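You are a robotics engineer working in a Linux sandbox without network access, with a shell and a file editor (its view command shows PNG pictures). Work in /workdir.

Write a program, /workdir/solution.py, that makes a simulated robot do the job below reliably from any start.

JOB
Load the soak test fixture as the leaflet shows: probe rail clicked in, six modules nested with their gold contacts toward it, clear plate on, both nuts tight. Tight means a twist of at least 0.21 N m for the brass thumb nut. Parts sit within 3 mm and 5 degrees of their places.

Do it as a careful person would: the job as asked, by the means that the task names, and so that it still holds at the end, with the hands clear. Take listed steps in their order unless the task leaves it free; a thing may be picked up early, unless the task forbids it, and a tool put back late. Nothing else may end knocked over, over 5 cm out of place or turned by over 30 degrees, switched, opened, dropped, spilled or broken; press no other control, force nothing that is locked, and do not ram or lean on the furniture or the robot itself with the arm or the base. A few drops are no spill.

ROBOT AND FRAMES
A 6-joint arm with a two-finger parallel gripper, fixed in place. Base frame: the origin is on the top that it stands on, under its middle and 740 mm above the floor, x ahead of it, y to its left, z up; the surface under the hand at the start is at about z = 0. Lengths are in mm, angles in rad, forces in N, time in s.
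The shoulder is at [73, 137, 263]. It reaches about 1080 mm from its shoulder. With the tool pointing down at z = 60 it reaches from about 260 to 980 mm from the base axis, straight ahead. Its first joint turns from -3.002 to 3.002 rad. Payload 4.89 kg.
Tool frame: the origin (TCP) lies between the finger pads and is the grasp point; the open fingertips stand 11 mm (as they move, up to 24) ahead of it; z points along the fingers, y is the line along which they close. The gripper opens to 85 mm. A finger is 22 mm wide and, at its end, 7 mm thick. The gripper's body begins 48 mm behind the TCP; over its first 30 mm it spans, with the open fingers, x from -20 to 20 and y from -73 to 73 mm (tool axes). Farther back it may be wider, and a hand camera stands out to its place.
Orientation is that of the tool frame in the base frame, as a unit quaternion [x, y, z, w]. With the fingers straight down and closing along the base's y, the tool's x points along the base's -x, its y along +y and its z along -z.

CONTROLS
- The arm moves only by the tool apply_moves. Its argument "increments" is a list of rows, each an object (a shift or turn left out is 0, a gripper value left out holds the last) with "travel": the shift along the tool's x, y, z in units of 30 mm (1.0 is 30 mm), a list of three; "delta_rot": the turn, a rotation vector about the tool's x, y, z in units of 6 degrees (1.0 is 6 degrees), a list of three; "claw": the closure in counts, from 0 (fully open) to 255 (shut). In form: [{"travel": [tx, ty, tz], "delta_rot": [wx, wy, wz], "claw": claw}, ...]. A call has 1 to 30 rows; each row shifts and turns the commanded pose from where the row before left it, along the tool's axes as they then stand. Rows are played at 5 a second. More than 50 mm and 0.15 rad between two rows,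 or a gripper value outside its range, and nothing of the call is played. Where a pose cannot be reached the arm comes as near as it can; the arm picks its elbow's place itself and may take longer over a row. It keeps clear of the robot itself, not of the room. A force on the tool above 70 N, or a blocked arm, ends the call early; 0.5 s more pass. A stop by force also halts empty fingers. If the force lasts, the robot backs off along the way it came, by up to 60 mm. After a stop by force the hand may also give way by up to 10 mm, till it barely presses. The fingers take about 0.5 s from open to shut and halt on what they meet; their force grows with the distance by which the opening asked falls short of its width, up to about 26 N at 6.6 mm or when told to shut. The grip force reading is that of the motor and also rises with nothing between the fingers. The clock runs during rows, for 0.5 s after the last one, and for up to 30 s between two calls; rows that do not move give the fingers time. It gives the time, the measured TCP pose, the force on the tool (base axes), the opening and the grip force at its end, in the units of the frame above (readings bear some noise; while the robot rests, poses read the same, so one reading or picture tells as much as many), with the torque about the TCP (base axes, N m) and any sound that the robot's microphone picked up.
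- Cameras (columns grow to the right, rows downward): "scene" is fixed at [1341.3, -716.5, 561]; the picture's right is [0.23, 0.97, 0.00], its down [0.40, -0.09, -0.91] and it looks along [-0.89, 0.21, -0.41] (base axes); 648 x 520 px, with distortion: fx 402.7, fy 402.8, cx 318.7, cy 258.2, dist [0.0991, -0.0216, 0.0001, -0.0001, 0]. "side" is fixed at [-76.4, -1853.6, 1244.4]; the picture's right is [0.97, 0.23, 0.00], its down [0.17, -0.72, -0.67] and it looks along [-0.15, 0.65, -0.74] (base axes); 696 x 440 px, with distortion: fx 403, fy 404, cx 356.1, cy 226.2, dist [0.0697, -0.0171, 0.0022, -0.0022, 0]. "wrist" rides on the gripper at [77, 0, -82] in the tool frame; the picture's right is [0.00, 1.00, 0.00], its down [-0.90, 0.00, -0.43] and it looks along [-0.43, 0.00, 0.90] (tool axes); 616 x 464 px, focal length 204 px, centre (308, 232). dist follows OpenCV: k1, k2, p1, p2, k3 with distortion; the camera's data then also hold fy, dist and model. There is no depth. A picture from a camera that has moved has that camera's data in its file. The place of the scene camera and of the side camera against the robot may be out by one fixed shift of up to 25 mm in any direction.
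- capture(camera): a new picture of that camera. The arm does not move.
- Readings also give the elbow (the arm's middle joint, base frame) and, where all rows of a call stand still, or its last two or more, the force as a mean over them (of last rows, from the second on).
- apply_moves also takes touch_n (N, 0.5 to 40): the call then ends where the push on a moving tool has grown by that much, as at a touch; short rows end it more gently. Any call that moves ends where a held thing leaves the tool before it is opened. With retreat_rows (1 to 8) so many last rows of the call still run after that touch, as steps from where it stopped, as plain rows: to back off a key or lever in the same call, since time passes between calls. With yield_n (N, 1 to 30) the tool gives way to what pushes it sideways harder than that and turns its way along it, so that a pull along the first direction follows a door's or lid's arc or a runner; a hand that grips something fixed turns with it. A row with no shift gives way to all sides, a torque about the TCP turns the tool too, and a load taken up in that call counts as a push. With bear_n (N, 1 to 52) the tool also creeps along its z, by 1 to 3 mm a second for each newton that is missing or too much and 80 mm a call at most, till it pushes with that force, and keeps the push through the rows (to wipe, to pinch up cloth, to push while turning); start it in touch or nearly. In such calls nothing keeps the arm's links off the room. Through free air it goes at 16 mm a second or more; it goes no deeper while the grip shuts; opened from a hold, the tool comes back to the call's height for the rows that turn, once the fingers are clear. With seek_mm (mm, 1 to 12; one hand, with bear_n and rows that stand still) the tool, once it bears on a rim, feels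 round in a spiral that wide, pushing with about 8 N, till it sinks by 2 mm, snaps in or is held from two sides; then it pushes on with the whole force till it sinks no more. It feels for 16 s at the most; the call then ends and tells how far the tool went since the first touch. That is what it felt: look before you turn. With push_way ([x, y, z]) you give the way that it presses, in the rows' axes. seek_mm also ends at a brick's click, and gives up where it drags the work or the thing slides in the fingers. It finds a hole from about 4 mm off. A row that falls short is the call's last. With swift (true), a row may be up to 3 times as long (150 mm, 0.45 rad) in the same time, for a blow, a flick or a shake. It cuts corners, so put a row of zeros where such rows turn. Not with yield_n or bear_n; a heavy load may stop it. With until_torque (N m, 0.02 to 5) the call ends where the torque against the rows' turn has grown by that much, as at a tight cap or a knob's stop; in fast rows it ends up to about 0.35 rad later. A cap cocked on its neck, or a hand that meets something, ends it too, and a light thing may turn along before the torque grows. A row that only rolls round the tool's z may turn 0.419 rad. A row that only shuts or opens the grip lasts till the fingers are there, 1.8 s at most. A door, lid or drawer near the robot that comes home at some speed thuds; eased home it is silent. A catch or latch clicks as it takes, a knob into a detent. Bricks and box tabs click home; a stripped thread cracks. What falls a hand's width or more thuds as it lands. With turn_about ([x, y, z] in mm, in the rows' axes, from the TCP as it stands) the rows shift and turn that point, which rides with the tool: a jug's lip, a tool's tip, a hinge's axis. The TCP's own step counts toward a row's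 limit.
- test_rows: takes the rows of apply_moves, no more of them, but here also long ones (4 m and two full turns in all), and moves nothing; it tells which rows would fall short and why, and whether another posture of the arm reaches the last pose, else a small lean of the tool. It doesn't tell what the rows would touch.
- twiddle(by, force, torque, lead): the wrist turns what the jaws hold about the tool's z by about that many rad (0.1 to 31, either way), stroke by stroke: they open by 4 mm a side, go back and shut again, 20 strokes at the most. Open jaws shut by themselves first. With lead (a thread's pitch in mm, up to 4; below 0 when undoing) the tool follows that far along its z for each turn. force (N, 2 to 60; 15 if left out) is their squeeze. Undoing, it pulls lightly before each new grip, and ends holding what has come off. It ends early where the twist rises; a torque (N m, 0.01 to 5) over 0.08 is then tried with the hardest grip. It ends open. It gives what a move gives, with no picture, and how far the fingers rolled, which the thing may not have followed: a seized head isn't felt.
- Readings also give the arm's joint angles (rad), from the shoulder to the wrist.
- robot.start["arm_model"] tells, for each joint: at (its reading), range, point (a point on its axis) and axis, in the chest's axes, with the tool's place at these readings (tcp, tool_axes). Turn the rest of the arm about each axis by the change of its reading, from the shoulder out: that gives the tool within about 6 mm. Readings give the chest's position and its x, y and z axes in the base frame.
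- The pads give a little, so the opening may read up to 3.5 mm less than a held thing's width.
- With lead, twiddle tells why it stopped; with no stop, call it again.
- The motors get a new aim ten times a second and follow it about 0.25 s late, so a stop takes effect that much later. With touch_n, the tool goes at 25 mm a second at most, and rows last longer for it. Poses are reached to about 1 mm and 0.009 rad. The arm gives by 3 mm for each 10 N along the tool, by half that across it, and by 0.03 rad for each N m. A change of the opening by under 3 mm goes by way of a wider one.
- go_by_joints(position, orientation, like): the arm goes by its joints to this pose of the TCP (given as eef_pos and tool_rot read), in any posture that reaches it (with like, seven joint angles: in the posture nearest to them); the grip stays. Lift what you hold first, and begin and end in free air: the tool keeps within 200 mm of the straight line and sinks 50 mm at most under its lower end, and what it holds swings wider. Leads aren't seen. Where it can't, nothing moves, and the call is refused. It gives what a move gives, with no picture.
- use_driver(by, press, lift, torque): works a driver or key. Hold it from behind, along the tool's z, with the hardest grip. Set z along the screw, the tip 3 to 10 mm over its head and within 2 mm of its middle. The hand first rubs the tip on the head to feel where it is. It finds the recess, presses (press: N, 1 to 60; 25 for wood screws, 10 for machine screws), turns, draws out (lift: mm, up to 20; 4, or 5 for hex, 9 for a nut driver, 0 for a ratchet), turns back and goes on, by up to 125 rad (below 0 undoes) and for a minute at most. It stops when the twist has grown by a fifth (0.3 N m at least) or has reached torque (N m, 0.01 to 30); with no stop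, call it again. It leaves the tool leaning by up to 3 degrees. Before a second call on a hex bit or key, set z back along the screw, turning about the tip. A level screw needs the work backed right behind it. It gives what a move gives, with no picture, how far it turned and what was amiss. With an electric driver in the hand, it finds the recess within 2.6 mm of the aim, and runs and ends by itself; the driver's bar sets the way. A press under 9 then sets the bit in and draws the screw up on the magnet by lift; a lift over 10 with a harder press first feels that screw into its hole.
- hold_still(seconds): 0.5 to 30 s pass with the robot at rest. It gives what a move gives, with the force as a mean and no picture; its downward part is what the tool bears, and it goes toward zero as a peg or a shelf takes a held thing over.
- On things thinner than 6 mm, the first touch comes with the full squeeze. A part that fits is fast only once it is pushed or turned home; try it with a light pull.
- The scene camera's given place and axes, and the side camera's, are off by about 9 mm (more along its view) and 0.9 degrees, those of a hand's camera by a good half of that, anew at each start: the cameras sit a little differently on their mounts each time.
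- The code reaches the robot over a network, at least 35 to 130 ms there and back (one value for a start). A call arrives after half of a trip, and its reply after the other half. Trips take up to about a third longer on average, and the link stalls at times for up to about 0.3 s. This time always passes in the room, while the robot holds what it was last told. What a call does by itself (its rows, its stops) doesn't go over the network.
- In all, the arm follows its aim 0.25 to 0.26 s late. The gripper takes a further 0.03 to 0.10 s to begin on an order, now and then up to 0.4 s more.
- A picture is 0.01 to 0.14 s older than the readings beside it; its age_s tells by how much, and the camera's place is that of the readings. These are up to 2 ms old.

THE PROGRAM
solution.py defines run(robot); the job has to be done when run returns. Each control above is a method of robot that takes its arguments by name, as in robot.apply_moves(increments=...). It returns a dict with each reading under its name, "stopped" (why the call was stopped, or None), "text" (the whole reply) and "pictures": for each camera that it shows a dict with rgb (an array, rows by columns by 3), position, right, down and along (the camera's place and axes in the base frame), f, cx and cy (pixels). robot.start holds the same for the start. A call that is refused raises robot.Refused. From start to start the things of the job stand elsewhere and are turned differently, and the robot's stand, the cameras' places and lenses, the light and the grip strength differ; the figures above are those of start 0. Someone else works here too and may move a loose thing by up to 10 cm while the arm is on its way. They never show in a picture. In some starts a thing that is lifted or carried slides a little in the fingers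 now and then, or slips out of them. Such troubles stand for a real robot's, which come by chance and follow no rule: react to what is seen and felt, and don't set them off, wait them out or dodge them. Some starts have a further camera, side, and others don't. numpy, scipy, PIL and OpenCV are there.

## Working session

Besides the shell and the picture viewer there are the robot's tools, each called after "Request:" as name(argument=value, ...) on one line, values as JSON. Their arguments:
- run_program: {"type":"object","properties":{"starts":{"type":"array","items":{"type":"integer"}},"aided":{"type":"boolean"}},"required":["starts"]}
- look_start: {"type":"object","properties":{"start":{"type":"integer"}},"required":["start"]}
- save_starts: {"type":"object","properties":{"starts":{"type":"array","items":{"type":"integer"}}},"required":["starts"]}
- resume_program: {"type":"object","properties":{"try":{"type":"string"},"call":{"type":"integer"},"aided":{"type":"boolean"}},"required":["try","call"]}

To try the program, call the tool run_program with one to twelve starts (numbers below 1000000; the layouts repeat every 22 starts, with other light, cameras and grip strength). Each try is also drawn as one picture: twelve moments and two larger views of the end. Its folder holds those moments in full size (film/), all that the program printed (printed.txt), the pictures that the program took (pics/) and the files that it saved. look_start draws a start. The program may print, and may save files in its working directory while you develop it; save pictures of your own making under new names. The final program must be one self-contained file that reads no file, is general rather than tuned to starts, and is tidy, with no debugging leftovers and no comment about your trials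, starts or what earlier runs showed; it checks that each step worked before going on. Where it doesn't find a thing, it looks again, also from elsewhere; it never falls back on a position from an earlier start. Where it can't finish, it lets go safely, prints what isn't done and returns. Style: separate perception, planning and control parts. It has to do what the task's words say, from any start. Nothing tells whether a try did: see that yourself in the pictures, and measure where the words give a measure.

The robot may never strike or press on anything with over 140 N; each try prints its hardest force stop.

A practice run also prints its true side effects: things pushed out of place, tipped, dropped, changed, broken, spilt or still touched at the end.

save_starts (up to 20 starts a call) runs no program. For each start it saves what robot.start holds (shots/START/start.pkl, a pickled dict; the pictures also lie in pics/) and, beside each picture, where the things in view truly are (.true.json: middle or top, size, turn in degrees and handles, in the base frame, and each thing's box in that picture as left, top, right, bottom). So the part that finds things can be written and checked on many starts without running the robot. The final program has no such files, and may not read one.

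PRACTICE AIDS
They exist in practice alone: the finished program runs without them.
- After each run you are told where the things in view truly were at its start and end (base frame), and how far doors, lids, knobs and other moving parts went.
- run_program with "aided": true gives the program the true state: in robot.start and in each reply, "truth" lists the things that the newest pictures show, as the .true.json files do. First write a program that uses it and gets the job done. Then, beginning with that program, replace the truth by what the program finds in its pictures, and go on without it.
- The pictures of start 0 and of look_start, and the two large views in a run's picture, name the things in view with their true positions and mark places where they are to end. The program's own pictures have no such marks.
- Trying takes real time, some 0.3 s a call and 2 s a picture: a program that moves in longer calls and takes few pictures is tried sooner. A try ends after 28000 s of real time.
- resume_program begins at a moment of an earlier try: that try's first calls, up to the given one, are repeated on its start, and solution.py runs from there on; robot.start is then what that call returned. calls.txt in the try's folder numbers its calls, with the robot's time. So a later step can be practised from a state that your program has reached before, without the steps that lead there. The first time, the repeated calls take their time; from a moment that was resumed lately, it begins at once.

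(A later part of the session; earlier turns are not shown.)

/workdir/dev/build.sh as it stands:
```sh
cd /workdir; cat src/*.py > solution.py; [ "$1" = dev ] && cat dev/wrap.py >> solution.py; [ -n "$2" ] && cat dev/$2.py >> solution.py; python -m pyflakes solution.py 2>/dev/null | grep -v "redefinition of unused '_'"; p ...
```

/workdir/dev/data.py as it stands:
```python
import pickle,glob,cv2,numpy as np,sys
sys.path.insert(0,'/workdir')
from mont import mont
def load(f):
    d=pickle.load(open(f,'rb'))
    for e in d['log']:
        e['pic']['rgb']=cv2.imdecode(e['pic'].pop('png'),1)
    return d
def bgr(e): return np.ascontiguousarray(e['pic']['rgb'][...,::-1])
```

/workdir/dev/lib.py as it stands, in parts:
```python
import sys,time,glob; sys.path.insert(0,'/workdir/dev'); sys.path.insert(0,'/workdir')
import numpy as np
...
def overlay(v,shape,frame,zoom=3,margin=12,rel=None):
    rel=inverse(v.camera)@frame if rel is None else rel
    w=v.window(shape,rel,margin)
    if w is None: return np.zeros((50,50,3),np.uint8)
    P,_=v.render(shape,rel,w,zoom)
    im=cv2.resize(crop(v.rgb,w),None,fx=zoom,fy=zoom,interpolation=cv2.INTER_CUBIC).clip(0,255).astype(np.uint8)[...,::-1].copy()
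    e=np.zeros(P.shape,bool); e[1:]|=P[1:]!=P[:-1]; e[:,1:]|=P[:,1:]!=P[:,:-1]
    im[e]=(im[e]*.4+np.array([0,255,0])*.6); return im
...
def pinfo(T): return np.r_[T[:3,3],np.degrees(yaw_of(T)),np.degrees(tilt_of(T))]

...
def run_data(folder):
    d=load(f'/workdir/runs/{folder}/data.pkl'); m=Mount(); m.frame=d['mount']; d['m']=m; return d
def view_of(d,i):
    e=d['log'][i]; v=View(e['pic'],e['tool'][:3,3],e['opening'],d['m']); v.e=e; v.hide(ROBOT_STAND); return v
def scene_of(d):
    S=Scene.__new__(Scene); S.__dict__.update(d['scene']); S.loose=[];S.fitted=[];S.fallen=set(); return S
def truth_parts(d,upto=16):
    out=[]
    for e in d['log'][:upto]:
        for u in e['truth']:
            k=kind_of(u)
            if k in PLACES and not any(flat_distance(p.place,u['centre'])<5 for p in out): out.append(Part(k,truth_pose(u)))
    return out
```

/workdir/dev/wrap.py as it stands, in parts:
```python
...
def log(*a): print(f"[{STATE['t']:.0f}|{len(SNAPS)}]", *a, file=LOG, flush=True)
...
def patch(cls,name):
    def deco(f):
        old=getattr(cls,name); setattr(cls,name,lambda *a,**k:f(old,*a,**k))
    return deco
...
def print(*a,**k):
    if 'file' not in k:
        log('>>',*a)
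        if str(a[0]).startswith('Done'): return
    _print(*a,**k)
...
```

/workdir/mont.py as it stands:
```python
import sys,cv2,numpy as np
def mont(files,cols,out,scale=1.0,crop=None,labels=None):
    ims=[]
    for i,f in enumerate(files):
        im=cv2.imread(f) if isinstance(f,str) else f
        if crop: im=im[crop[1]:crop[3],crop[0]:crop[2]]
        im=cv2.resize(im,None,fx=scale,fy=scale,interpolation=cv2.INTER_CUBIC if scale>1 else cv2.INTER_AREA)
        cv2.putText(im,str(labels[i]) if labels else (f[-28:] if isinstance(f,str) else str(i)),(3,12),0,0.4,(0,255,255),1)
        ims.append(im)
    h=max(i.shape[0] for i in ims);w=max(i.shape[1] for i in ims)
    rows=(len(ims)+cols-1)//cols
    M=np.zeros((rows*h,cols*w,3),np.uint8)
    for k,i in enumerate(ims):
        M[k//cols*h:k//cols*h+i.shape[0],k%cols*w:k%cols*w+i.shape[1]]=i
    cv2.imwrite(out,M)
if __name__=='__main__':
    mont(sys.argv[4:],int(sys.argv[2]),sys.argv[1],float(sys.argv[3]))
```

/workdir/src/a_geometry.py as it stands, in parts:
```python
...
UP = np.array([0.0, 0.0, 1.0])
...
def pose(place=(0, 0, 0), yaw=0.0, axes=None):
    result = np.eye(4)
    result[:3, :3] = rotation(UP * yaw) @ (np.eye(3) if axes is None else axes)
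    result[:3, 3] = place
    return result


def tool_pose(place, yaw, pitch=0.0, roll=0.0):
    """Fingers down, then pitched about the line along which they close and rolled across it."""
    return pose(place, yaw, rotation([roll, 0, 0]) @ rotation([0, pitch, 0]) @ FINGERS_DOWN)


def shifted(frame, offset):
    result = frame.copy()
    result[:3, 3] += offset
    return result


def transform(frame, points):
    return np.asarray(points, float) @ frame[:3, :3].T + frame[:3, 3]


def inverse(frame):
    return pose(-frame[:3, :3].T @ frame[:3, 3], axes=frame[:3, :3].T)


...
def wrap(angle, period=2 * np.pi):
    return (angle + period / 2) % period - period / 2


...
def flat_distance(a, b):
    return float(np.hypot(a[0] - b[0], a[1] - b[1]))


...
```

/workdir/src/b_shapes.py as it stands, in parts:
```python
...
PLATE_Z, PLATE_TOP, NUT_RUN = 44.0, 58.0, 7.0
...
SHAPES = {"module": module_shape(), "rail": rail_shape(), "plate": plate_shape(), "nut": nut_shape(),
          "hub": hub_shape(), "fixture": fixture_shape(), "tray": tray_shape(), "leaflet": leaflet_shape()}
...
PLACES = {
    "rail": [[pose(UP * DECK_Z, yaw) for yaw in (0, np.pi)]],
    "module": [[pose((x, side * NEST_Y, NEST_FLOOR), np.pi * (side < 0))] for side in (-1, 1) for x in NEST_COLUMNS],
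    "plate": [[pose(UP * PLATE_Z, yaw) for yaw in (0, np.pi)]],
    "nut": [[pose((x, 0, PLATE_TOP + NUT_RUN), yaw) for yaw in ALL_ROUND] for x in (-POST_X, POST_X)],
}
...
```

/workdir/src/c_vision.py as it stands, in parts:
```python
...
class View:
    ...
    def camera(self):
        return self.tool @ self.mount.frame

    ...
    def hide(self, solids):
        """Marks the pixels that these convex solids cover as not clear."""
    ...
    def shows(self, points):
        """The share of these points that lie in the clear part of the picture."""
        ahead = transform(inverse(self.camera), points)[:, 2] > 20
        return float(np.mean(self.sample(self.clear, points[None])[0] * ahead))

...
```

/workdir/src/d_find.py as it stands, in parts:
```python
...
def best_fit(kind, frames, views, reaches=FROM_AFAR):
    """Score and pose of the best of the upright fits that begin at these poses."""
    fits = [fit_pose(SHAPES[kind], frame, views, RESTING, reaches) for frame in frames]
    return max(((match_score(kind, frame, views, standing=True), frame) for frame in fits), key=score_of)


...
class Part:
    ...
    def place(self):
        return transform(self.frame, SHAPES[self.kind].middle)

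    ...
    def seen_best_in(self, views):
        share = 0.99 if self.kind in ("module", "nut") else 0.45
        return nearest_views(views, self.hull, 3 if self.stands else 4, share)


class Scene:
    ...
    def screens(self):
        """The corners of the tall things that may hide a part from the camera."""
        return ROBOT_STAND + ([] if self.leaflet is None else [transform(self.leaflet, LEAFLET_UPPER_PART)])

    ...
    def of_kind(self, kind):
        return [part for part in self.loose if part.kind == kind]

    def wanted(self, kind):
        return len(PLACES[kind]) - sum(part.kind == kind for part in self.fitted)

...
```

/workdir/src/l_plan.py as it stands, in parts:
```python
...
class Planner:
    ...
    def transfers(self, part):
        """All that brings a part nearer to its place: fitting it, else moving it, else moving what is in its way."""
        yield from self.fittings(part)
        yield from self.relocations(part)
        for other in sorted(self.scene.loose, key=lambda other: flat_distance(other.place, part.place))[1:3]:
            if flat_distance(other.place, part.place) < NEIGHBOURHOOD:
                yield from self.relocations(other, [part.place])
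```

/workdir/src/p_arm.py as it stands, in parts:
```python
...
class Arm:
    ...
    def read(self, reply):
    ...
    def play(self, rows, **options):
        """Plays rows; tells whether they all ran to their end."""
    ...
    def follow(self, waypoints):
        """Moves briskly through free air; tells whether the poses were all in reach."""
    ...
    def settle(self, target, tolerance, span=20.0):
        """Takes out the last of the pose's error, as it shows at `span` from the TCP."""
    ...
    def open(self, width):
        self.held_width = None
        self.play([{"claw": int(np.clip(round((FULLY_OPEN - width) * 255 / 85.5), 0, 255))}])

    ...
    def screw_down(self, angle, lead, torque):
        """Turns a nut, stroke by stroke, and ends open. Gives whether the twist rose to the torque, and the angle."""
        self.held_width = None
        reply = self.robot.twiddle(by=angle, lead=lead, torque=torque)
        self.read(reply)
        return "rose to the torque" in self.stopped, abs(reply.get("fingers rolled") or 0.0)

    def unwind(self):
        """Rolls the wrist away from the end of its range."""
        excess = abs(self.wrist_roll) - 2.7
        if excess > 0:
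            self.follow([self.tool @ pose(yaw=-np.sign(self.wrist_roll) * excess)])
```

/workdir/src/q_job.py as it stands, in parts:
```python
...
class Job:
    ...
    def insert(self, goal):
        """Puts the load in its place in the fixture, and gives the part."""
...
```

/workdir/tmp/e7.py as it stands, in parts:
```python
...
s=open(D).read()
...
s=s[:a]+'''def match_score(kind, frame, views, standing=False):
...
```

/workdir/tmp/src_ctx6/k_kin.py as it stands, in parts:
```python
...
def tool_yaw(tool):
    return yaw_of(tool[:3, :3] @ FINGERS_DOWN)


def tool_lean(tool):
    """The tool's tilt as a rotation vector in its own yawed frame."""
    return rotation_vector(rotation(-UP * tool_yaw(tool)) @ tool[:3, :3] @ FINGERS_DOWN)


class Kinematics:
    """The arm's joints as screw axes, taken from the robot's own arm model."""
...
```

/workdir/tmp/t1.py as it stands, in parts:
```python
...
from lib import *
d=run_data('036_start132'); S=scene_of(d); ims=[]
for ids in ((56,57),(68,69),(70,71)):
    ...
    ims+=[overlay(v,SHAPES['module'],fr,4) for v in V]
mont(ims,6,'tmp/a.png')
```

```bash
cd /workdir; cat > dev/nuts.py <<'EOF'

@patch(Job,'install')
def _(old,s,kind):
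    if kind in('plate','nut'): old(s,kind)
@patch(Job,'tighten')
def _(old,s,goal):
    A=s.arm; R=A.robot; part=s.load; first=s.scene.wanted('nut')==2; s.load=s.held=None; s.scene.fitted.append(part); part.frame=shifted(goal,-UP*NUT_RUN)
    def nut():
        T=[t for t in R.capture(camera='wrist').get('truth',[]) if 'nut' in t['name']]
        return min(T,key=lambda t:flat_distance(t['centre'],goal[:3,3]))
    y00=nut()['yaw']; past=lambda: round((y00-nut()['yaw']+180)%360-180)
    low=part.frame[:3,3]+UP*(4+23.7)
    for a,h in ((15,5),(15,2),(7,0)):
        A.screw_down(a,1.25,0.3); A.settle(tool_pose(low+UP*h,tool_yaw(A.tool)),1.0)
    log('EXP past',past())
    A.follow([A.tool@pose(yaw=-A.wrist_roll)]); A.settle(tool_pose(low,tool_yaw(A.tool)),0.7)
    if first:
        A.play([{'claw':255},{}])
        for k in range(60):
            rep=R.apply_moves(increments=[{'delta_rot':[0,0,0.125]}]*2); A.read(rep)
            v=[rep['ft_torque'][2]]+[R.capture(camera='wrist')['ft_torque'][2] if False else R.test_rows(increments=[{}]).get('ft_torque',[9,9,9])[2] for _ in range(0)]
            p=past()
            if p>-4: log('EXP step',p,v,round(np.degrees(tool_yaw(A.tool)),1),A.opening)
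            if p>2: break
        A.open(36)
        for tq in (0.06,0.09,0.12,0.15,0.18,0.21,0.21,0.24,0.27,0.3,0.3,0.33,0.36,0.4,0.45):
            for k in range(3):
                y0=tool_yaw(A.tool); rep=R.apply_moves(increments=[{'claw':255},{}]+[{'delta_rot':[0,0,0.06]}]*26,until_torque=tq); A.read(rep); st=A.stopped[:18]
                log('EXP',tq,st,f'rolled {np.degrees(wrap(y0-tool_yaw(A.tool))):.1f} o {A.opening} tq {rep["ft_torque"][2]} past',past()); A.open(36)
                if st: break
    else:
        for tq in (0.09,0.12,0.15,0.18,0.21,0.21,0.24,0.27,0.3,0.3,0.35,0.4):
            A.screw_down(3,0,tq); log('EXP tw',tq,'past',past()); A.settle(tool_pose(low,tool_yaw(A.tool)),1.0)
    A.unwind()
    return True
EOF
bash dev/build.sh dev nuts
```

```text
2183 solution.py
```

Request:
run_program(starts=[142], aided=true)

```text
start 142: the program ran to its end; ended at 866 s after 331 calls; force stops 0; side effects: none; picture: runs/041_start142/film.png
truly, at the start (base frame, mm): silver sensor module middle [873.0, -138.0, 14.0], turned -1.0 degrees; silver sensor module middle [595.0, -96.0, 14.0], turned 54.0 degrees; silver sensor module middle [671.0, -200.0, 14.0], turned -4.0 degrees; silver sensor module middle [805.0, -72.0, 14.0], turned 111.0 degrees; silver sensor module middle [588.0, -401.0, 14.0], turned -29.0 degrees; silver sensor module middle [817.0, -276.0, 18.0], turned -14.0 degrees; clear hold-down plate middle [167.0, -253.0, 19.0], turned 179.0 degrees; white probe rail middle [220.0, -376.0, 13.0], turned -177.0 degrees; brass thumb nut middle [441.0, -115.0, 7.0], turned -141.0 degrees; brass thumb nut middle [930.0, -341.0, 7.0], turned -160.0 degrees; pink antistatic tray middle [765.0, -330.0,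 5.0], turned -180.0 degrees
truly, at the end (base frame, mm): silver sensor module middle [873.0, -138.0, 14.0], turned -1.0 degrees; silver sensor module middle [595.0, -96.0, 14.0], turned 54.0 degrees; silver sensor module middle [671.0, -200.0, 14.0], turned -4.0 degrees; silver sensor module middle [805.0, -72.0, 14.0], turned 111.0 degrees; silver sensor module middle [588.0, -401.0, 14.0], turned -29.0 degrees; silver sensor module middle [817.0, -276.0, 18.0], turned -14.0 degrees; clear hold-down plate middle [479.0, -274.0, 63.0], turned -180.0 degrees; white probe rail middle [220.0, -376.0, 13.0], turned -177.0 degrees; brass thumb nut middle [364.0, -275.0, 65.0], turned -175.0 degrees; brass thumb nut middle [596.0, -275.0, 65.0], turned -156.0 degrees; leaflet middle [475.0, -568.0, 133.0], turned 175.0 degrees; pink antistatic tray middle [765.0, -330.0, 5.0], turned -180.0 degrees
```

```bash
cd /workdir; for f in runs/041_start*; do echo $f; grep "   tw \|EXP \|LIMIT\|  grip\|Error" $f/log.txt | cut -c1-300; done
```

```text
runs/041_start142
[108|19]   grip 15.9 44.2 F [1.1 0.6 2. ] 
[181|27]   grip 28.1 43.5 F [ 0.  -0.1  0.4] 
[244|28]    tw 15 0.3 (False, 14.992) z 89.3 [-0.  -0.2 -0.4]
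[303|28]    tw 15 0.3 (False, 14.992) z 85.3 [ 0.1 -0.2 -0.1]
[331|28]    tw 7 0.3 (False, 6.999) z 87.1 [ 0.1  0.3 -0.1]
[331|28] EXP past -26
[356|28] EXP step -3 [0.02] -84.8 28.1
[357|28] EXP step -1 [0.01] -86.6 28.1
[358|28] EXP step 0 [0.08] -87.7 28.1
[359|28] EXP step 2 [0.07] -89.4 28.1
[360|28] EXP step 4 [0.05] -91.0 28.1
[363|28] EXP 0.06 stopped in row 5:  rolled 0.2 o 27.8 tq -0.03 past 4
[366|28] EXP 0.09 stopped in row 5:  rolled 0.3 o 27.9 tq -0.04 past 5
[371|28] EXP 0.12 stopped in row 10: rolled 2.4 o 28.0 tq -0.07 past 7
[376|28] EXP 0.15 stopped in row 11: rolled 2.4 o 28.0 tq -0.08 past 9
[381|28] EXP 0.18 stopped in row 10: rolled 2.4 o 28.1 tq -0.02 past 11
[386|28] EXP 0.21 stopped in row 12: rolled 2.8 o 28.3 tq -0.05 past 14
[390|28] EXP 0.21 stopped in row 6:  rolled 0.5 o 27.8 tq -0.11 past 15
[393|28] EXP 0.24 stopped in row 6:  rolled 0.8 o 28.1 tq -0.03 past 16
[398|28] EXP 0.27 stopped in row 10: rolled 1.9 o 28.0 tq 0.02 past 17
[403|28] EXP 0.3 stopped in row 10: rolled 1.7 o 28.1 tq -0.07 past 19
[406|28] EXP 0.3 stopped in row 6:  rolled 0.4 o 27.9 tq 0.11 past 19
[410|28] EXP 0.33 stopped in row 6:  rolled 0.6 o 27.9 tq 0.0 past 20
[415|28] EXP 0.36 stopped in row 11: rolled 2.1 o 27.9 tq 0.0 past 21
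[426|28] EXP 0.4  rolled 8.6 o 28.1 tq 0.2 past 23
[435|28] EXP 0.4  rolled 9.1 o 27.3 tq 0.19 past 23
[442|28] EXP 0.4 stopped in row 15: rolled 3.4 o 27.1 tq 0.0 past 24
[447|28] EXP 0.45 stopped in row 10: rolled 1.6 o 27.1 tq 0.03 past 24
[494|35]   grip 27.3 44.2 F [ 0.1 -0.   0. ] 
[532|39]   grip 28.3 43.4 F [-0.4 -0.   0.1] 
[599|40]    tw 15 0.3 (False, 14.992) z 89.0 [ 0.  -0.1  0.1]
[658|40]    tw 15 0.3 (False, 14.992) z 86.8 [-0.   0.2  0. ]
[685|40]    tw 7 0.3 (False, 6.999) z 86.4 [ 0.1  0.1 -0.2]
[685|40] EXP past -31
[704|40]    tw 3 0.09 (True, 0.541) z 85.6 [-0.3  0.   0.1]
[704|40] EXP tw 0.09 past 2
[715|40]    tw 3 0.12 (True, 0.035) z 85.8 [ 0.1 -0.   0.1]
[715|40] EXP tw 0.12 past 8
[726|40]    tw 3 0.15 (True, 0.035) z 86.0 [-0.2  0.1  0.2]
[726|40] EXP tw 0.15 past 13
[738|40]    tw 3 0.18 (True, 0.017) z 85.9 [ 0.2  0.1 -0. ]
[738|40] EXP tw 0.18 past 14
[749|40]    tw 3 0.21 (True, 0.017) z 85.9 [-0.1  0.2  0. ]
[749|40] EXP tw 0.21 past 19
[760|40]    tw 3 0.21 (True, 0.0) z 85.8 [-0.2  0.1  0.1]
[760|40] EXP tw 0.21 past 20
[771|40]    tw 3 0.24 (True, 0.017) z 85.8 [ 0.1 -0.  -0.1]
[771|40] EXP tw 0.24 past 23
[782|40]    tw 3 0.27 (True, 0.0) z 85.7 [ 0.1  0.1 -0. ]
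[782|40] EXP tw 0.27 past 25
[794|40]    tw 3 0.3 (True, 0.017) z 85.6 [0.1 0.1 0.1]
[794|40] EXP tw 0.3 past 27
[805|40]    tw 3 0.3 (True, 0.017) z 85.6 [ 0.  -0.2 -0.3]
[805|40] EXP tw 0.3 past 28
[816|40]    tw 3 0.35 (True, 0.017) z 85.7 [-0.1 -0.1  0.2]
[816|40] EXP tw 0.35 past 28
[841|40]    tw 3 0.4 (True, 2.478) z 85.0 [ 0.2  0.2 -0. ]
[841|40] EXP tw 0.4 past 30
```

```bash
cd /workdir; cat > dev/nuts.py <<'EOF'

@patch(Job,'install')
def _(old,s,kind):
    if kind in('plate','nut'): old(s,kind)
@patch(Job,'tighten')
def _(old,s,goal):
    A=s.arm; R=A.robot; part=s.load; first=s.scene.wanted('nut')==2; s.load=s.held=None; s.scene.fitted.append(part); part.frame=shifted(goal,-UP*NUT_RUN)
    def nut():
        T=[t for t in R.capture(camera='wrist').get('truth',[]) if 'nut' in t['name']]
        return min(T,key=lambda t:flat_distance(t['centre'],goal[:3,3]))
    y00=nut()['yaw']; past=lambda: round((y00-nut()['yaw']+180)%360-180)
    low=part.frame[:3,3]+UP*(4+23.7)
    for a,h in ((15,5),(15,2),(7.3,0)):
        A.screw_down(a,1.25,0.3); A.settle(tool_pose(low+UP*h,tool_yaw(A.tool)),1.0)
    log('EXP past',past())
    A.follow([A.tool@pose(yaw=-A.wrist_roll)]); A.settle(tool_pose(low,tool_yaw(A.tool)),0.7); base=tool_pose(low,tool_yaw(A.tool))
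    def stroke(speed,n,tq=0.5):
        y0=tool_yaw(A.tool); rep=R.apply_moves(increments=[{'claw':255},{}]+[{'delta_rot':[0,0,speed]}]*n,until_torque=tq); A.read(rep); st='S' if A.stopped else ''
        A.open(38); A.follow([base]); return f'{past()}{st}'
    def tw(tq):
        r=A.screw_down(1.5,0,tq); A.settle(tool_pose(low,tool_yaw(A.tool)),1.0); return f'{past()}{"T"*r[0]}'
    key=(first, s.scene.fixture[1,3]>0, s.scene.fixture[0,3]>490)
    method={(True,True,True):'tw',(False,True,True):'medium',(True,False,False):'medium',(False,False,False):'tw',(True,True,False):'fast',(False,True,False):'slow'}.get(key,'fast' if first else 'slow')
    f={'tw':lambda:tw(0.33),'medium':lambda:stroke(1,10),'fast':lambda:stroke(3,8),'slow':lambda:stroke(0.25,22)}[method]
    t0=STATE['t']; log('EXP',method,*[f() for k in range(10)],'took',STATE['t']-t0)
    log('EXP then',*([stroke(3,8) for k in range(4)] if method=='tw' else [tw(0.33) for k in range(4)]))
    A.unwind()
    return True
EOF
bash dev/build.sh dev nuts
```

```text
2176 solution.py
```

Request:
run_program(starts=[108,135,117], aided=true)

```text
start 108: the program ran to its end; ended at 897 s after 291 calls; force stops 2, the hardest at 70 N; side effects: none; picture: runs/042_start108/film.png
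truly, at the start (base frame, mm): silver sensor module middle [891.0, 174.0, 14.0], turned -7.0 degrees; silver sensor module middle [812.0, 305.0, 18.0], turned 110.0 degrees; silver sensor module middle [798.0, 169.0, 14.0], turned -14.0 degrees; silver sensor module middle [674.0, 107.0, 14.0], turned 63.0 degrees; silver sensor module middle [604.0, 449.0, 14.0], turned -24.0 degrees; silver sensor module middle [526.0, 376.0, 14.0], turned 70.0 degrees; clear hold-down plate middle [309.0, -188.0, 19.0], turned -142.0 degrees; white probe rail middle [576.0, -1.0, 13.0], turned -122.0 degrees; brass thumb nut middle [315.0, 174.0, 7.0], turned -166.0 degrees; brass thumb nut middle [536.0, 277.0, 7.0], turned 44.0 degrees; pink antistatic tray middle [739.0, 272.0, 5.0], turned -135.0 degrees; leaflet middle [728.0, -99.0, 133.0], turned -136.0 degrees
truly, at the end (base frame, mm): silver sensor module middle [891.0, 174.0, 14.0], turned -7.0 degrees; silver sensor module middle [812.0, 305.0, 18.0], turned 110.0 degrees; silver sensor module middle [798.0, 169.0, 14.0], turned -14.0 degrees; silver sensor module middle [674.0, 107.0, 14.0], turned 63.0 degrees; silver sensor module middle [604.0, 449.0, 14.0], turned -24.0 degrees; silver sensor module middle [526.0, 376.0, 14.0], turned 70.0 degrees; clear hold-down plate middle [499.0, 110.0, 63.0], turned -135.0 degrees; white probe rail middle [576.0, -1.0, 13.0], turned -122.0 degrees; brass thumb nut middle [581.0, 192.0, 65.0], turned 178.0 degrees; brass thumb nut middle [416.0, 28.0, 65.0], turned 24.0 degrees; leaflet middle [728.0, -99.0, 133.0], turned -136.0 degrees; pink antistatic tray middle [739.0, 272.0, 5.0], turned -135.0 degrees
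Trying again: the plate has been moved.

start 135: the program ran to its end; ended at 902 s after 285 calls; force stops 0; side effects: none; picture: runs/042_start135/film.png
truly, at the start (base frame, mm): silver sensor module middle [841.0, -303.0, 18.0], turned -137.0 degrees; silver sensor module middle [936.0, -202.0, 14.0], turned 115.0 degrees; silver sensor module middle [792.0, -115.0, 14.0], turned -143.0 degrees; silver sensor module middle [598.0, -63.0, 14.0], turned 175.0 degrees; silver sensor module middle [670.0, -126.0, 14.0], turned 145.0 degrees; silver sensor module middle [740.0, -348.0, 18.0], turned -114.0 degrees; clear hold-down plate middle [128.0, -295.0, 19.0], turned -39.0 degrees; white probe rail middle [528.0, -414.0, 13.0], turned 19.0 degrees; brass thumb nut middle [774.0, -474.0, 7.0], turned -145.0 degrees; brass thumb nut middle [549.0, -147.0, 7.0], turned -113.0 degrees
truly, at the end (base frame, mm): silver sensor module middle [841.0, -303.0, 18.0], turned -137.0 degrees; silver sensor module middle [936.0, -202.0, 14.0], turned 115.0 degrees; silver sensor module middle [792.0, -115.0, 14.0], turned -143.0 degrees; silver sensor module middle [598.0, -63.0, 14.0], turned 175.0 degrees; silver sensor module middle [670.0, -126.0, 14.0], turned 145.0 degrees; silver sensor module middle [740.0, -348.0, 18.0], turned -114.0 degrees; clear hold-down plate middle [479.0, -276.0, 63.0], turned 0.0 degrees; white probe rail middle [528.0, -414.0, 13.0], turned 19.0 degrees; brass thumb nut middle [596.0, -275.0, 65.0], turned -161.0 degrees; brass thumb nut middle [364.0, -275.0, 65.0], turned -128.0 degrees; leaflet middle [480.0, -579.0, 133.0], turned -180.0 degrees; pink antistatic tray middle [763.0, -333.0, 5.0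], turned 177.0 degrees

start 117: the program ran to its end; ended at 722 s after 279 calls; force stops 1, the hardest at 70 N; side effects: none; picture: runs/042_start117/film.png
truly, at the start (base frame, mm): silver sensor module middle [781.0, 12.0, 18.0], turned 126.0 degrees; silver sensor module middle [922.0, -38.0, 14.0], turned 68.0 degrees; silver sensor module middle [673.0, 188.0, 14.0], turned -69.0 degrees; silver sensor module middle [757.0, -114.0, 14.0], turned 119.0 degrees; silver sensor module middle [563.0, 347.0, 14.0], turned 83.0 degrees; silver sensor module middle [758.0, 185.0, 14.0], turned 114.0 degrees; clear hold-down plate middle [227.0, 240.0, 19.0], turned -164.0 degrees; white probe rail middle [186.0, -99.0, 13.0], turned -97.0 degrees; brass thumb nut middle [588.0, -25.0, 7.0], turned 65.0 degrees; brass thumb nut middle [776.0, 257.0, 7.0], turned 80.0 degrees; leaflet middle [489.0, -167.0, 133.0], turned 177.0 degrees
truly, at the end (base frame, mm): silver sensor module middle [781.0, 12.0, 18.0], turned 126.0 degrees; silver sensor module middle [922.0, -38.0, 14.0], turned 68.0 degrees; silver sensor module middle [673.0, 188.0, 14.0], turned -69.0 degrees; silver sensor module middle [757.0, -114.0, 14.0], turned 119.0 degrees; silver sensor module middle [563.0, 347.0, 14.0], turned 83.0 degrees; silver sensor module middle [758.0, 185.0, 14.0], turned 114.0 degrees; clear hold-down plate middle [481.0, 125.0, 63.0], turned -180.0 degrees; white probe rail middle [186.0, -99.0, 13.0], turned -97.0 degrees; brass thumb nut middle [588.0, -25.0, 7.0], turned 65.0 degrees; brass thumb nut middle [364.0, 125.0, 65.0], turned 54.0 degrees; leaflet middle [489.0, -167.0, 133.0], turned 177.0 degrees; pink antistatic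 tray middle [767.0, 62.0, 5.0], turned -178.0 degrees
Trying again: there is no way to take the nut.
Trying again: there is no way to take the nut.
Trying again: there is no way to take the nut.
Trying again: there is no way to take the nut.
Trying again: there is no way to take the nut.
Trying again: there is no way to take the nut.
Trying again: there is no way to take the nut.
Trying again: there is no way to take the nut.
Trying again: there is no way to take the nut.
Trying again: there is no way to take the nut.
Trying again: there is no way to take the nut.
Trying again: there is no way to take the nut.
Trying again: there is no way to take the nut.
Trying again: there is no way to take the nut.
Trying again: there is no way to take the nut.
Trying again: there is no way to take the nut.
Trying again: there is no way to take the nut.
Trying again: there is no way to take the nut.
Trying again: there is no way to take the nut.
Trying again: there is no way to take the nut.
Trying again: there is no way to take the nut.
Trying again: there is no way to take the nut.
Trying again: there is no way to take the nut.
Trying again: there is no way to take the nut.
Stopped: the nut could not be put in. Not done: thumb nut 2.
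```

```bash
cd /workdir; for f in runs/042_start*; do echo $f; grep "EXP \|LIMIT\|  grip\|Error" $f/log.txt | cut -c1-300; done
```

```text
runs/042_start108
[146|24]   grip 16.0 19.6 F [-0.2 -0.3  0.8] 
[207|32]   grip 28.1 19.7 F [ 0.2 -0.  -0.1] 
[370|33] EXP past -33
[454|33]    LIMIT t: 453.8 | eef_pos: [417.2, 27.7, 85.0] | tool_rot: [0.954, 0.3, -0.003, -0.001] | ft_force: [0.9, 0.4, -4.1] | ft_torque: [-0.03, -0.06, 0.01] | opening: 27.4 | grip_force: 20.0 | joint angles: [-0.304, 0.159, 0.0, 2.545, 2.697, 1.573, 2.229] | elbow: [124.6, -12.0, 681.6] | chest
[460|33]    LIMIT t: 460.1 | eef_pos: [416.9, 27.5, 85.0] | tool_rot: [0.676, 0.737, -0.004, -0.003] | ft_force: [-0.3, -0.5, -0.4] | ft_torque: [0.01, 0.08, 0.06] | opening: 27.4 | grip_force: 19.8 | joint angles: [-0.302, 0.159, 0.0, 2.541, 2.691, 1.576, 1.183] | elbow: [124.6, -12.0, 681.6] | che
[515|33] EXP tw 20 20 21 22 22 22 22 23 23 23 took 143.09999999999997
[551|33] EXP then 24 24 25 25
[589|40]   grip 27.4 19.7 F [-0.1  0.1  0.3] 
[739|41] EXP past -30
[819|41] EXP medium 20 21 21 22 22 22 23 23 23 24 took 75.39999999999998
[881|41] EXP then 24 24 25 25
runs/042_start117
[127|23]   grip 15.9 23.7 F [-0.3  0.   2. ] 
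[189|31]   grip 27.8 24.4 F [-0.4  0.3  0.4] 
[349|32] EXP past -18
[444|32] EXP fast 19 20 22 22 22 23 23 23 24 24 took 93.0
[512|32]    LIMIT t: 512.2 | eef_pos: [364.2, 125.0, 85.7] | tool_rot: [0.663, 0.748, -0.003, -0.004] | ft_force: [-2.1, -0.1, 1.2] | ft_torque: [-0.02, -0.08, -0.04] | opening: 27.1 | grip_force: 24.0 | joint angles: [-0.03, 0.098, 0.0, 2.62, 2.707, 1.569, 1.419] | elbow: [101.5, 5.8, 686.6] | ches
[512|32] EXP then 25 25 25 25
runs/042_start135
[106|19]   grip 16.2 23.1 F [0.3 0.1 0.6] 
[184|27]   grip 27.6 23.1 F [-0.1 -0.2  0.2] 
[334|28] EXP past -23
[411|28] EXP medium 18 18 19 19 20 20 20 21 21 21 took 71.69999999999999
[473|28] EXP then 22 22 22 23
[514|35]   grip 27.6 22.8 F [-0.1 -0.2  0.3] 
[672|36] EXP past -25
[840|36] EXP tw 19 19 20 20 21 21 21 22 22 22 took 163.0
[879|36] EXP then 23 23 23 24
```

```bash
cd /workdir; export OMP_NUM_THREADS=1 OPENBLAS_NUM_THREADS=1; grep "fixture\|CHOOSE" runs/042_start117/log.txt | cut -c1-250; grep "fixture\|CHOOSE nut" runs/036_start139/log.txt runs/035_start117/log.txt | cut -c1-280; cat > tmp/t3.py <<'EOF'
import sys; sys.path.insert(0,'/workdir/dev')
from lib import *
import re
src=open('/workdir/src/l_plan.py').read()
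d=run_data('042_start117'); S=scene_of(d); P0=truth_parts(d)
for st in (0.83,0.87,0.91,0.95,1.0):
    exec(src.replace('0.83',str(st)),globals())
    for mods in (True,False):
        S.loose=[p for p in P0 if p.kind=='nut' or (mods and p.kind in('module','rail'))]; S.fitted=[Part('plate',S.fixture@PLACES['plate'][0][0]),Part('nut',S.fixture@PLACES['nut'][0][0])]
        part=min(S.of_kind('nut'),key=lambda p:p.place[0]); P=Planner(Kinematics(d['start']),S); t0=time.time()
        T=list(itertools.islice(P.transfers(part),3))
        print(st,mods,part.place,[(T.final,np.degrees(tool_lean(part.frame@T.grasp.taking))[:2].round()) for T in T],round(time.time()-t0))
print(transform(inverse(S.leaflet),part.place))
EOF
python tmp/t3.py; grep -n "CHOOSE\|>>" runs/035_start112/log.txt | cut -c1-200
```

```text
[97|20] fixture [480.3 125.2   0.   -0.    0. ] mount [-0.4  1.3 -4.3  0.1  0.2 -0.1] bench [-600. -406.  600.  394.] leaflet [492.4 -70.    0.   -3.1   0. ] tray [767.2  61.    0.    1.4   0. ]
[114|22] CHOOSE plate [227.6 240.    0.   15.9   0. ] final lean [ 0. 15.] open 36.0  TRUTH d[ 0.6 -0.   3. ] dyaw -0.1 tilt 0
[176|30] CHOOSE nut [776.2 257.1   0.   -1.8   0. ] final lean [0. 0.] open 48.0  TRUTH d[0.2 0.1 0. ] dyaw -0.0 tilt 0
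runs/036_start139/log.txt:[78|16] fixture [480.  125.1   0.    0.    0. ] mount [  0.8   4.6 -13.1  -0.3   0.3   0.1] bench [-600. -406.  600.  394.] leaflet [494.2 -74.5   0.   -2.8   0. ] tray [767.2  61.    0.    1.6   0. ]
runs/036_start139/log.txt:[827|97] CHOOSE nut [776.3 257.3   0.   -4.7   0. ] final lean [0. 0.] open 48.0  TRUTH d[0.3 0.3 0. ] dyaw -0.0 tilt 0
runs/036_start139/log.txt:[1044|105] CHOOSE nut [588.7 -25.    0.  -12.7   0. ] RELOCATE [690.  209.2   0.1  32.3   0. ] lean [  0. -15.] open 48.0  TRUTH d[0.7 0.  0. ] dyaw -0.0 tilt 0
runs/036_start139/log.txt:[1088|109] CHOOSE nut [689.5 207.5   0.   29.    0. ] final lean [0. 0.] open 48.0  TRUTH d[ 0.5 -0.5  0. ] dyaw -0.0 tilt 0
runs/035_start117/log.txt:[74|16] fixture [480.2 125.4   0.    0.    0. ] mount [-0.4  1.4 -4.2  0.1  0.2 -0.1] bench [-594. -406.  606.  394.] leaflet [491.8 -69.9   0.   -3.3   0. ] tray [765.7  61.6   0.    1.5   0. ]
runs/035_start117/log.txt:[641|86] CHOOSE nut [588.4 -25.1   0.    2.8   0. ] final lean [0. 0.] open 48.0  TRUTH d[ 0.4 -0.1  0. ] dyaw 0.0 tilt 0
runs/035_start117/log.txt:[870|94] CHOOSE nut [775.7 257.    0.   -2.    0. ] final lean [0. 0.] open 48.0  TRUTH d[-0.3  0.   0. ] dyaw 0.0 tilt 0
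0.83 True [588. -25.   7.] [(False, array([ 0., 15.])), (False, array([ -0., -15.])), (False, array([-0., 15.]))] 12
0.83 False [588. -25.   7.] [(False, array([ 0., 15.])), (False, array([ -0., -15.])), (False, array([-0., 15.]))] 10
0.87 True [588. -25.   7.] [(False, array([ 0., 15.])), (False, array([ -0., -15.])), (False, array([-0., 15.]))] 11
0.87 False [588. -25.   7.] [(False, array([ 0., 15.])), (False, array([ -0., -15.])), (False, array([-0., 15.]))] 10
0.91 True [588. -25.   7.] [(True, array([0., 0.])), (True, array([0., 0.])), (True, array([0., 0.]))] 1
0.91 False [588. -25.   7.] [(True, array([0., 0.])), (True, array([0., 0.])), (True, array([0., 0.]))] 1
0.95 True [588. -25.   7.] [(True, array([0., 0.])), (True, array([0., 0.])), (True, array([0., 0.]))] 1
0.95 False [588. -25.   7.] [(True, array([0., 0.])), (True, array([0., 0.])), (True, array([0., 0.]))] 1
1.0 True [588. -25.   7.] [(True, array([0., 0.])), (True, array([0., 0.])), (True, array([0., 0.]))] 1
1.0 False [588. -25.   7.] [(True, array([0., 0.])), (True, array([0., 0.])), (True, array([0., 0.]))] 1
[92.97 50.07  7.  ]
3:[99|18] CHOOSE rail [ 168.8 -386.5    0.     2.7    0. ] final lean [0. 0.] open 44.0  TRUTH d[-0.2  0.5  0. ] dyaw -0.3 tilt 0
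11:[152|24] >> Done: probe rail.
12:[159|26] CHOOSE module [ 673.1 -331.1    4.  -179.1    0. ] final lean [0. 0.] open 44.0  TRUTH d[ 0.1 -0.   0. ] dyaw -0.1 tilt 0
19:[209|32] >> Done: module 1.
20:[216|34] CHOOSE module [601.7 -94.3   0.  -66.    0. ] final lean [0. 0.] open 44.0  TRUTH d[-0.4 -0.3  0. ] dyaw -0.0 tilt 0
29:[282|40] >> Done: module 2.
30:[289|42] CHOOSE module [ 686.1 -440.     0.   -23.2    0. ] final lean [0. 0.] open 44.0  TRUTH d[ 0.  -0.1  0. ] dyaw -0.2 tilt 0
37:[339|48] >> Done: module 3.
38:[352|50] CHOOSE module [ 726.2 -119.9    0.    -3.     0. ] final lean [0. 0.] open 44.0  TRUTH d[ 0.2 -0.   0. ] dyaw -0.0 tilt 0
45:[405|56] >> Done: module 4.
46:[413|58] CHOOSE module [ 800.8 -372.1    4.   143.8    0. ] final lean [0. 0.] open 44.0  TRUTH d[-0.1 -0.   0. ] dyaw -0.2 tilt 0
55:[480|64] >> Done: module 5.
56:[494|66] CHOOSE module [ 964.6 -290.4    0.    40.6    0. ] final lean [ -0. -15.] open 44.0  TRUTH d[ 0.7 -0.5  0. ] dyaw 0.6 tilt 0
63:[554|72] >> Done: module 6.
76:[597|80] CHOOSE plate [ 130.  -267.2    0.    -5.3    0. ] final lean [-0. 45.] open 36.0  TRUTH d[ 0.  -0.2  3. ] dyaw -0.3 tilt 0
83:[662|86] >> Done: clear plate.
84:[669|88] CHOOSE nut [ 541.1 -109.2    0.     1.7    0. ] final lean [0. 0.] open 48.0  TRUTH d[0.1 0.8 0. ] dyaw 0.0 tilt 0
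88:[682|89] >> Trying again: the part slipped out of the fingers.
90:[730|98] CHOOSE nut [572.8 -63.   12.7  14.5 174.8] RELOCATE [ 327.4 -423.8   14.1  -75.5   90. ] lean [-0.  65.2] open 48.0  TRUTH d[ 0.2 -0.2 -1.3] dyaw -0.0 tilt 180
94:[796|103] CHOOSE nut [ 336.3 -421.2   12.1  105.4   89.9] RELOCATE [ 289.7 -387.3    3.6  112.4   26.6] lean [-0.  29.9] open 48.0  TRUTH d[ 0.2  0.  -1.9] dyaw -0.0 tilt 90
98:[858|106] CHOOSE nut [ 287.7 -386.2   -0.1 -103.3   12.8] RELOCATE [ 289.3 -390.4    0.1  -58.3    0. ] lean [-0.   2.2] open 48.0  TRUTH d[ 0.  -1.7 -0.2] dyaw 0.0 tilt 0
101:[879|106] >> Trying again: the part slipped out of the fingers.
103:[920|115] CHOOSE nut [ 293.8 -383.9    0.    -9.4    0. ] final lean [0. 0.] open 48.0  TRUTH d[-0.2  0.1  0. ] dyaw 0.0 tilt 0
116:[1147|121] >> Done: thumb nut 1.
117:[1159|123] CHOOSE nut [ 755.5 -470.5    0.     9.     0. ] final lean [0. 0.] open 48.0  TRUTH d[ 0.5 -0.5  0. ] dyaw -0.0 tilt 0
129:[1383|129] >> Done: thumb nut 2.
```

```bash
cd /workdir; sed -n '/Done: thumb nut 1/,$p' runs/042_start117/log.txt | cut -c1-200 | head -12; grep -n "found" runs/042_start117/log.txt; python - <<'EOF'
import pickle
d=pickle.load(open('runs/042_start117/data.pkl','rb'))
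for i in list(range(50,66)): s=d['log'][i]; print(i,s['tag'],s['t'],s['tool'][:3,3].round())
EOF
```

```text
[534|36] >> Done: thumb nut 1.
[534|36]    cannot follow to [  48.2 -164.   301. ]
[548|37] >> Trying again: there is no way to take the nut.
[557|38] >> Trying again: there is no way to take the nut.
[564|39] >> Trying again: there is no way to take the nut.
[571|40] >> Trying again: there is no way to take the nut.
[578|41] >> Trying again: there is no way to take the nut.
[585|42] >> Trying again: there is no way to take the nut.
[592|43] >> Trying again: there is no way to take the nut.
[600|44] >> Trying again: there is no way to take the nut.
[607|45] >> Trying again: there is no way to take the nut.
[614|46] >> Trying again: there is no way to take the nut.
10:[97|20] found p[228. 240.] r[ 186. -100.] n[777. 257.] n[589. -26.] n[ -55. -241.] m[674. 188.] m[759. 185.] m[563. 347.] m[922. -38.] m[ 757. -115.]
50 ['inspect'] 648.9 [  48. -164.  301.]
51 ['inspect'] 656.0 [  48. -165.  302.]
52 ['inspect'] 662.8 [  49. -164.  302.]
53 ['inspect'] 670.0 [  48. -164.  300.]
54 ['inspect'] 677.0 [  49. -164.  302.]
55 ['inspect'] 684.0 [  48. -164.  301.]
56 ['inspect'] 691.0 [  49. -164.  300.]
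57 ['inspect'] 697.9 [  48. -165.  301.]
58 ['inspect'] 704.8 [  48. -164.  301.]
59 ['inspect'] 711.8 [  48. -164.  301.]
60 ['stand_clear'] 721.6 [490. 136. 237.]Traceback (most recent call last):
  File "<stdin>", line 3, in <module>
IndexError: list index out of range
```

```bash
cd /workdir; export OMP_NUM_THREADS=1 OPENBLAS_NUM_THREADS=1; cat > tmp/t4.py <<'EOF'
import sys; sys.path.insert(0,'/workdir/dev')
from lib import *
ims=[]
for f,pl,ids in (('042_start117',(-55,-241,0),list(range(20))+[50]),('036_start132',(1147,-321,0),range(16))):
    d=run_data(f); S=scene_of(d); V=[view_of(d,i) for i in ids]
    for v in V: v.hide(S.screens())
    p=Part('nut',pose(pl)); near=p.seen_best_in(V[:20]); print(f,len(near),[V.index(v) for v in near],[round(v.shows(p.hull),2) for v in V])
    sc,fr=best_fit('nut',[p.frame],near); print(sc,pinfo(fr),[np.linalg.norm(v.camera[:3,3]-pl).round() for v in near],transform(inverse(S.fixture),pl))
    ims+=[overlay(v,SHAPES['nut'],fr,3,45) for v in near+V[20:]]
mont(ims,4,'tmp/a.png')
EOF
python tmp/t4.py; for f in runs/03[56]_start*; do grep "found" $f/log.txt | head -1 | sed 's/.*found//' | tr -cd 'a-z'; echo; done | sort | uniq -c
```

```text
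042_start117 1 [3] [0.76, 0.16, 0.0, 1.0, 0.0, 0.0, 0.0, 0.19, 0.0, 0.0, 0.0, 0.0, 0.0, 0.0, 0.0, 0.0, 0.0, 0.0, 0.0, 0.0, 0.0]
1.0866535 [ -54.78 -240.72    0.     -5.78    0.  ] [np.float64(671.0)] [-534.98 -366.65    0.  ]
036_start132 1 [3] [0.0, 0.0, 0.0, 1.0, 0.0, 0.0, 0.0, 0.0, 0.0, 0.0, 0.0, 0.0, 0.0, 0.0, 0.0, 0.0]
1.0000209 [1145.92 -322.32    0.     -7.6     0.  ] [np.float64(982.0)] [-568.52 -357.62    0.  ]
      1 prnnmmmm
      4 prnnmmmmm
     16 prnnmmmmmm
      1 prnnnmmmm
      2 prnnnmmmmmm
```

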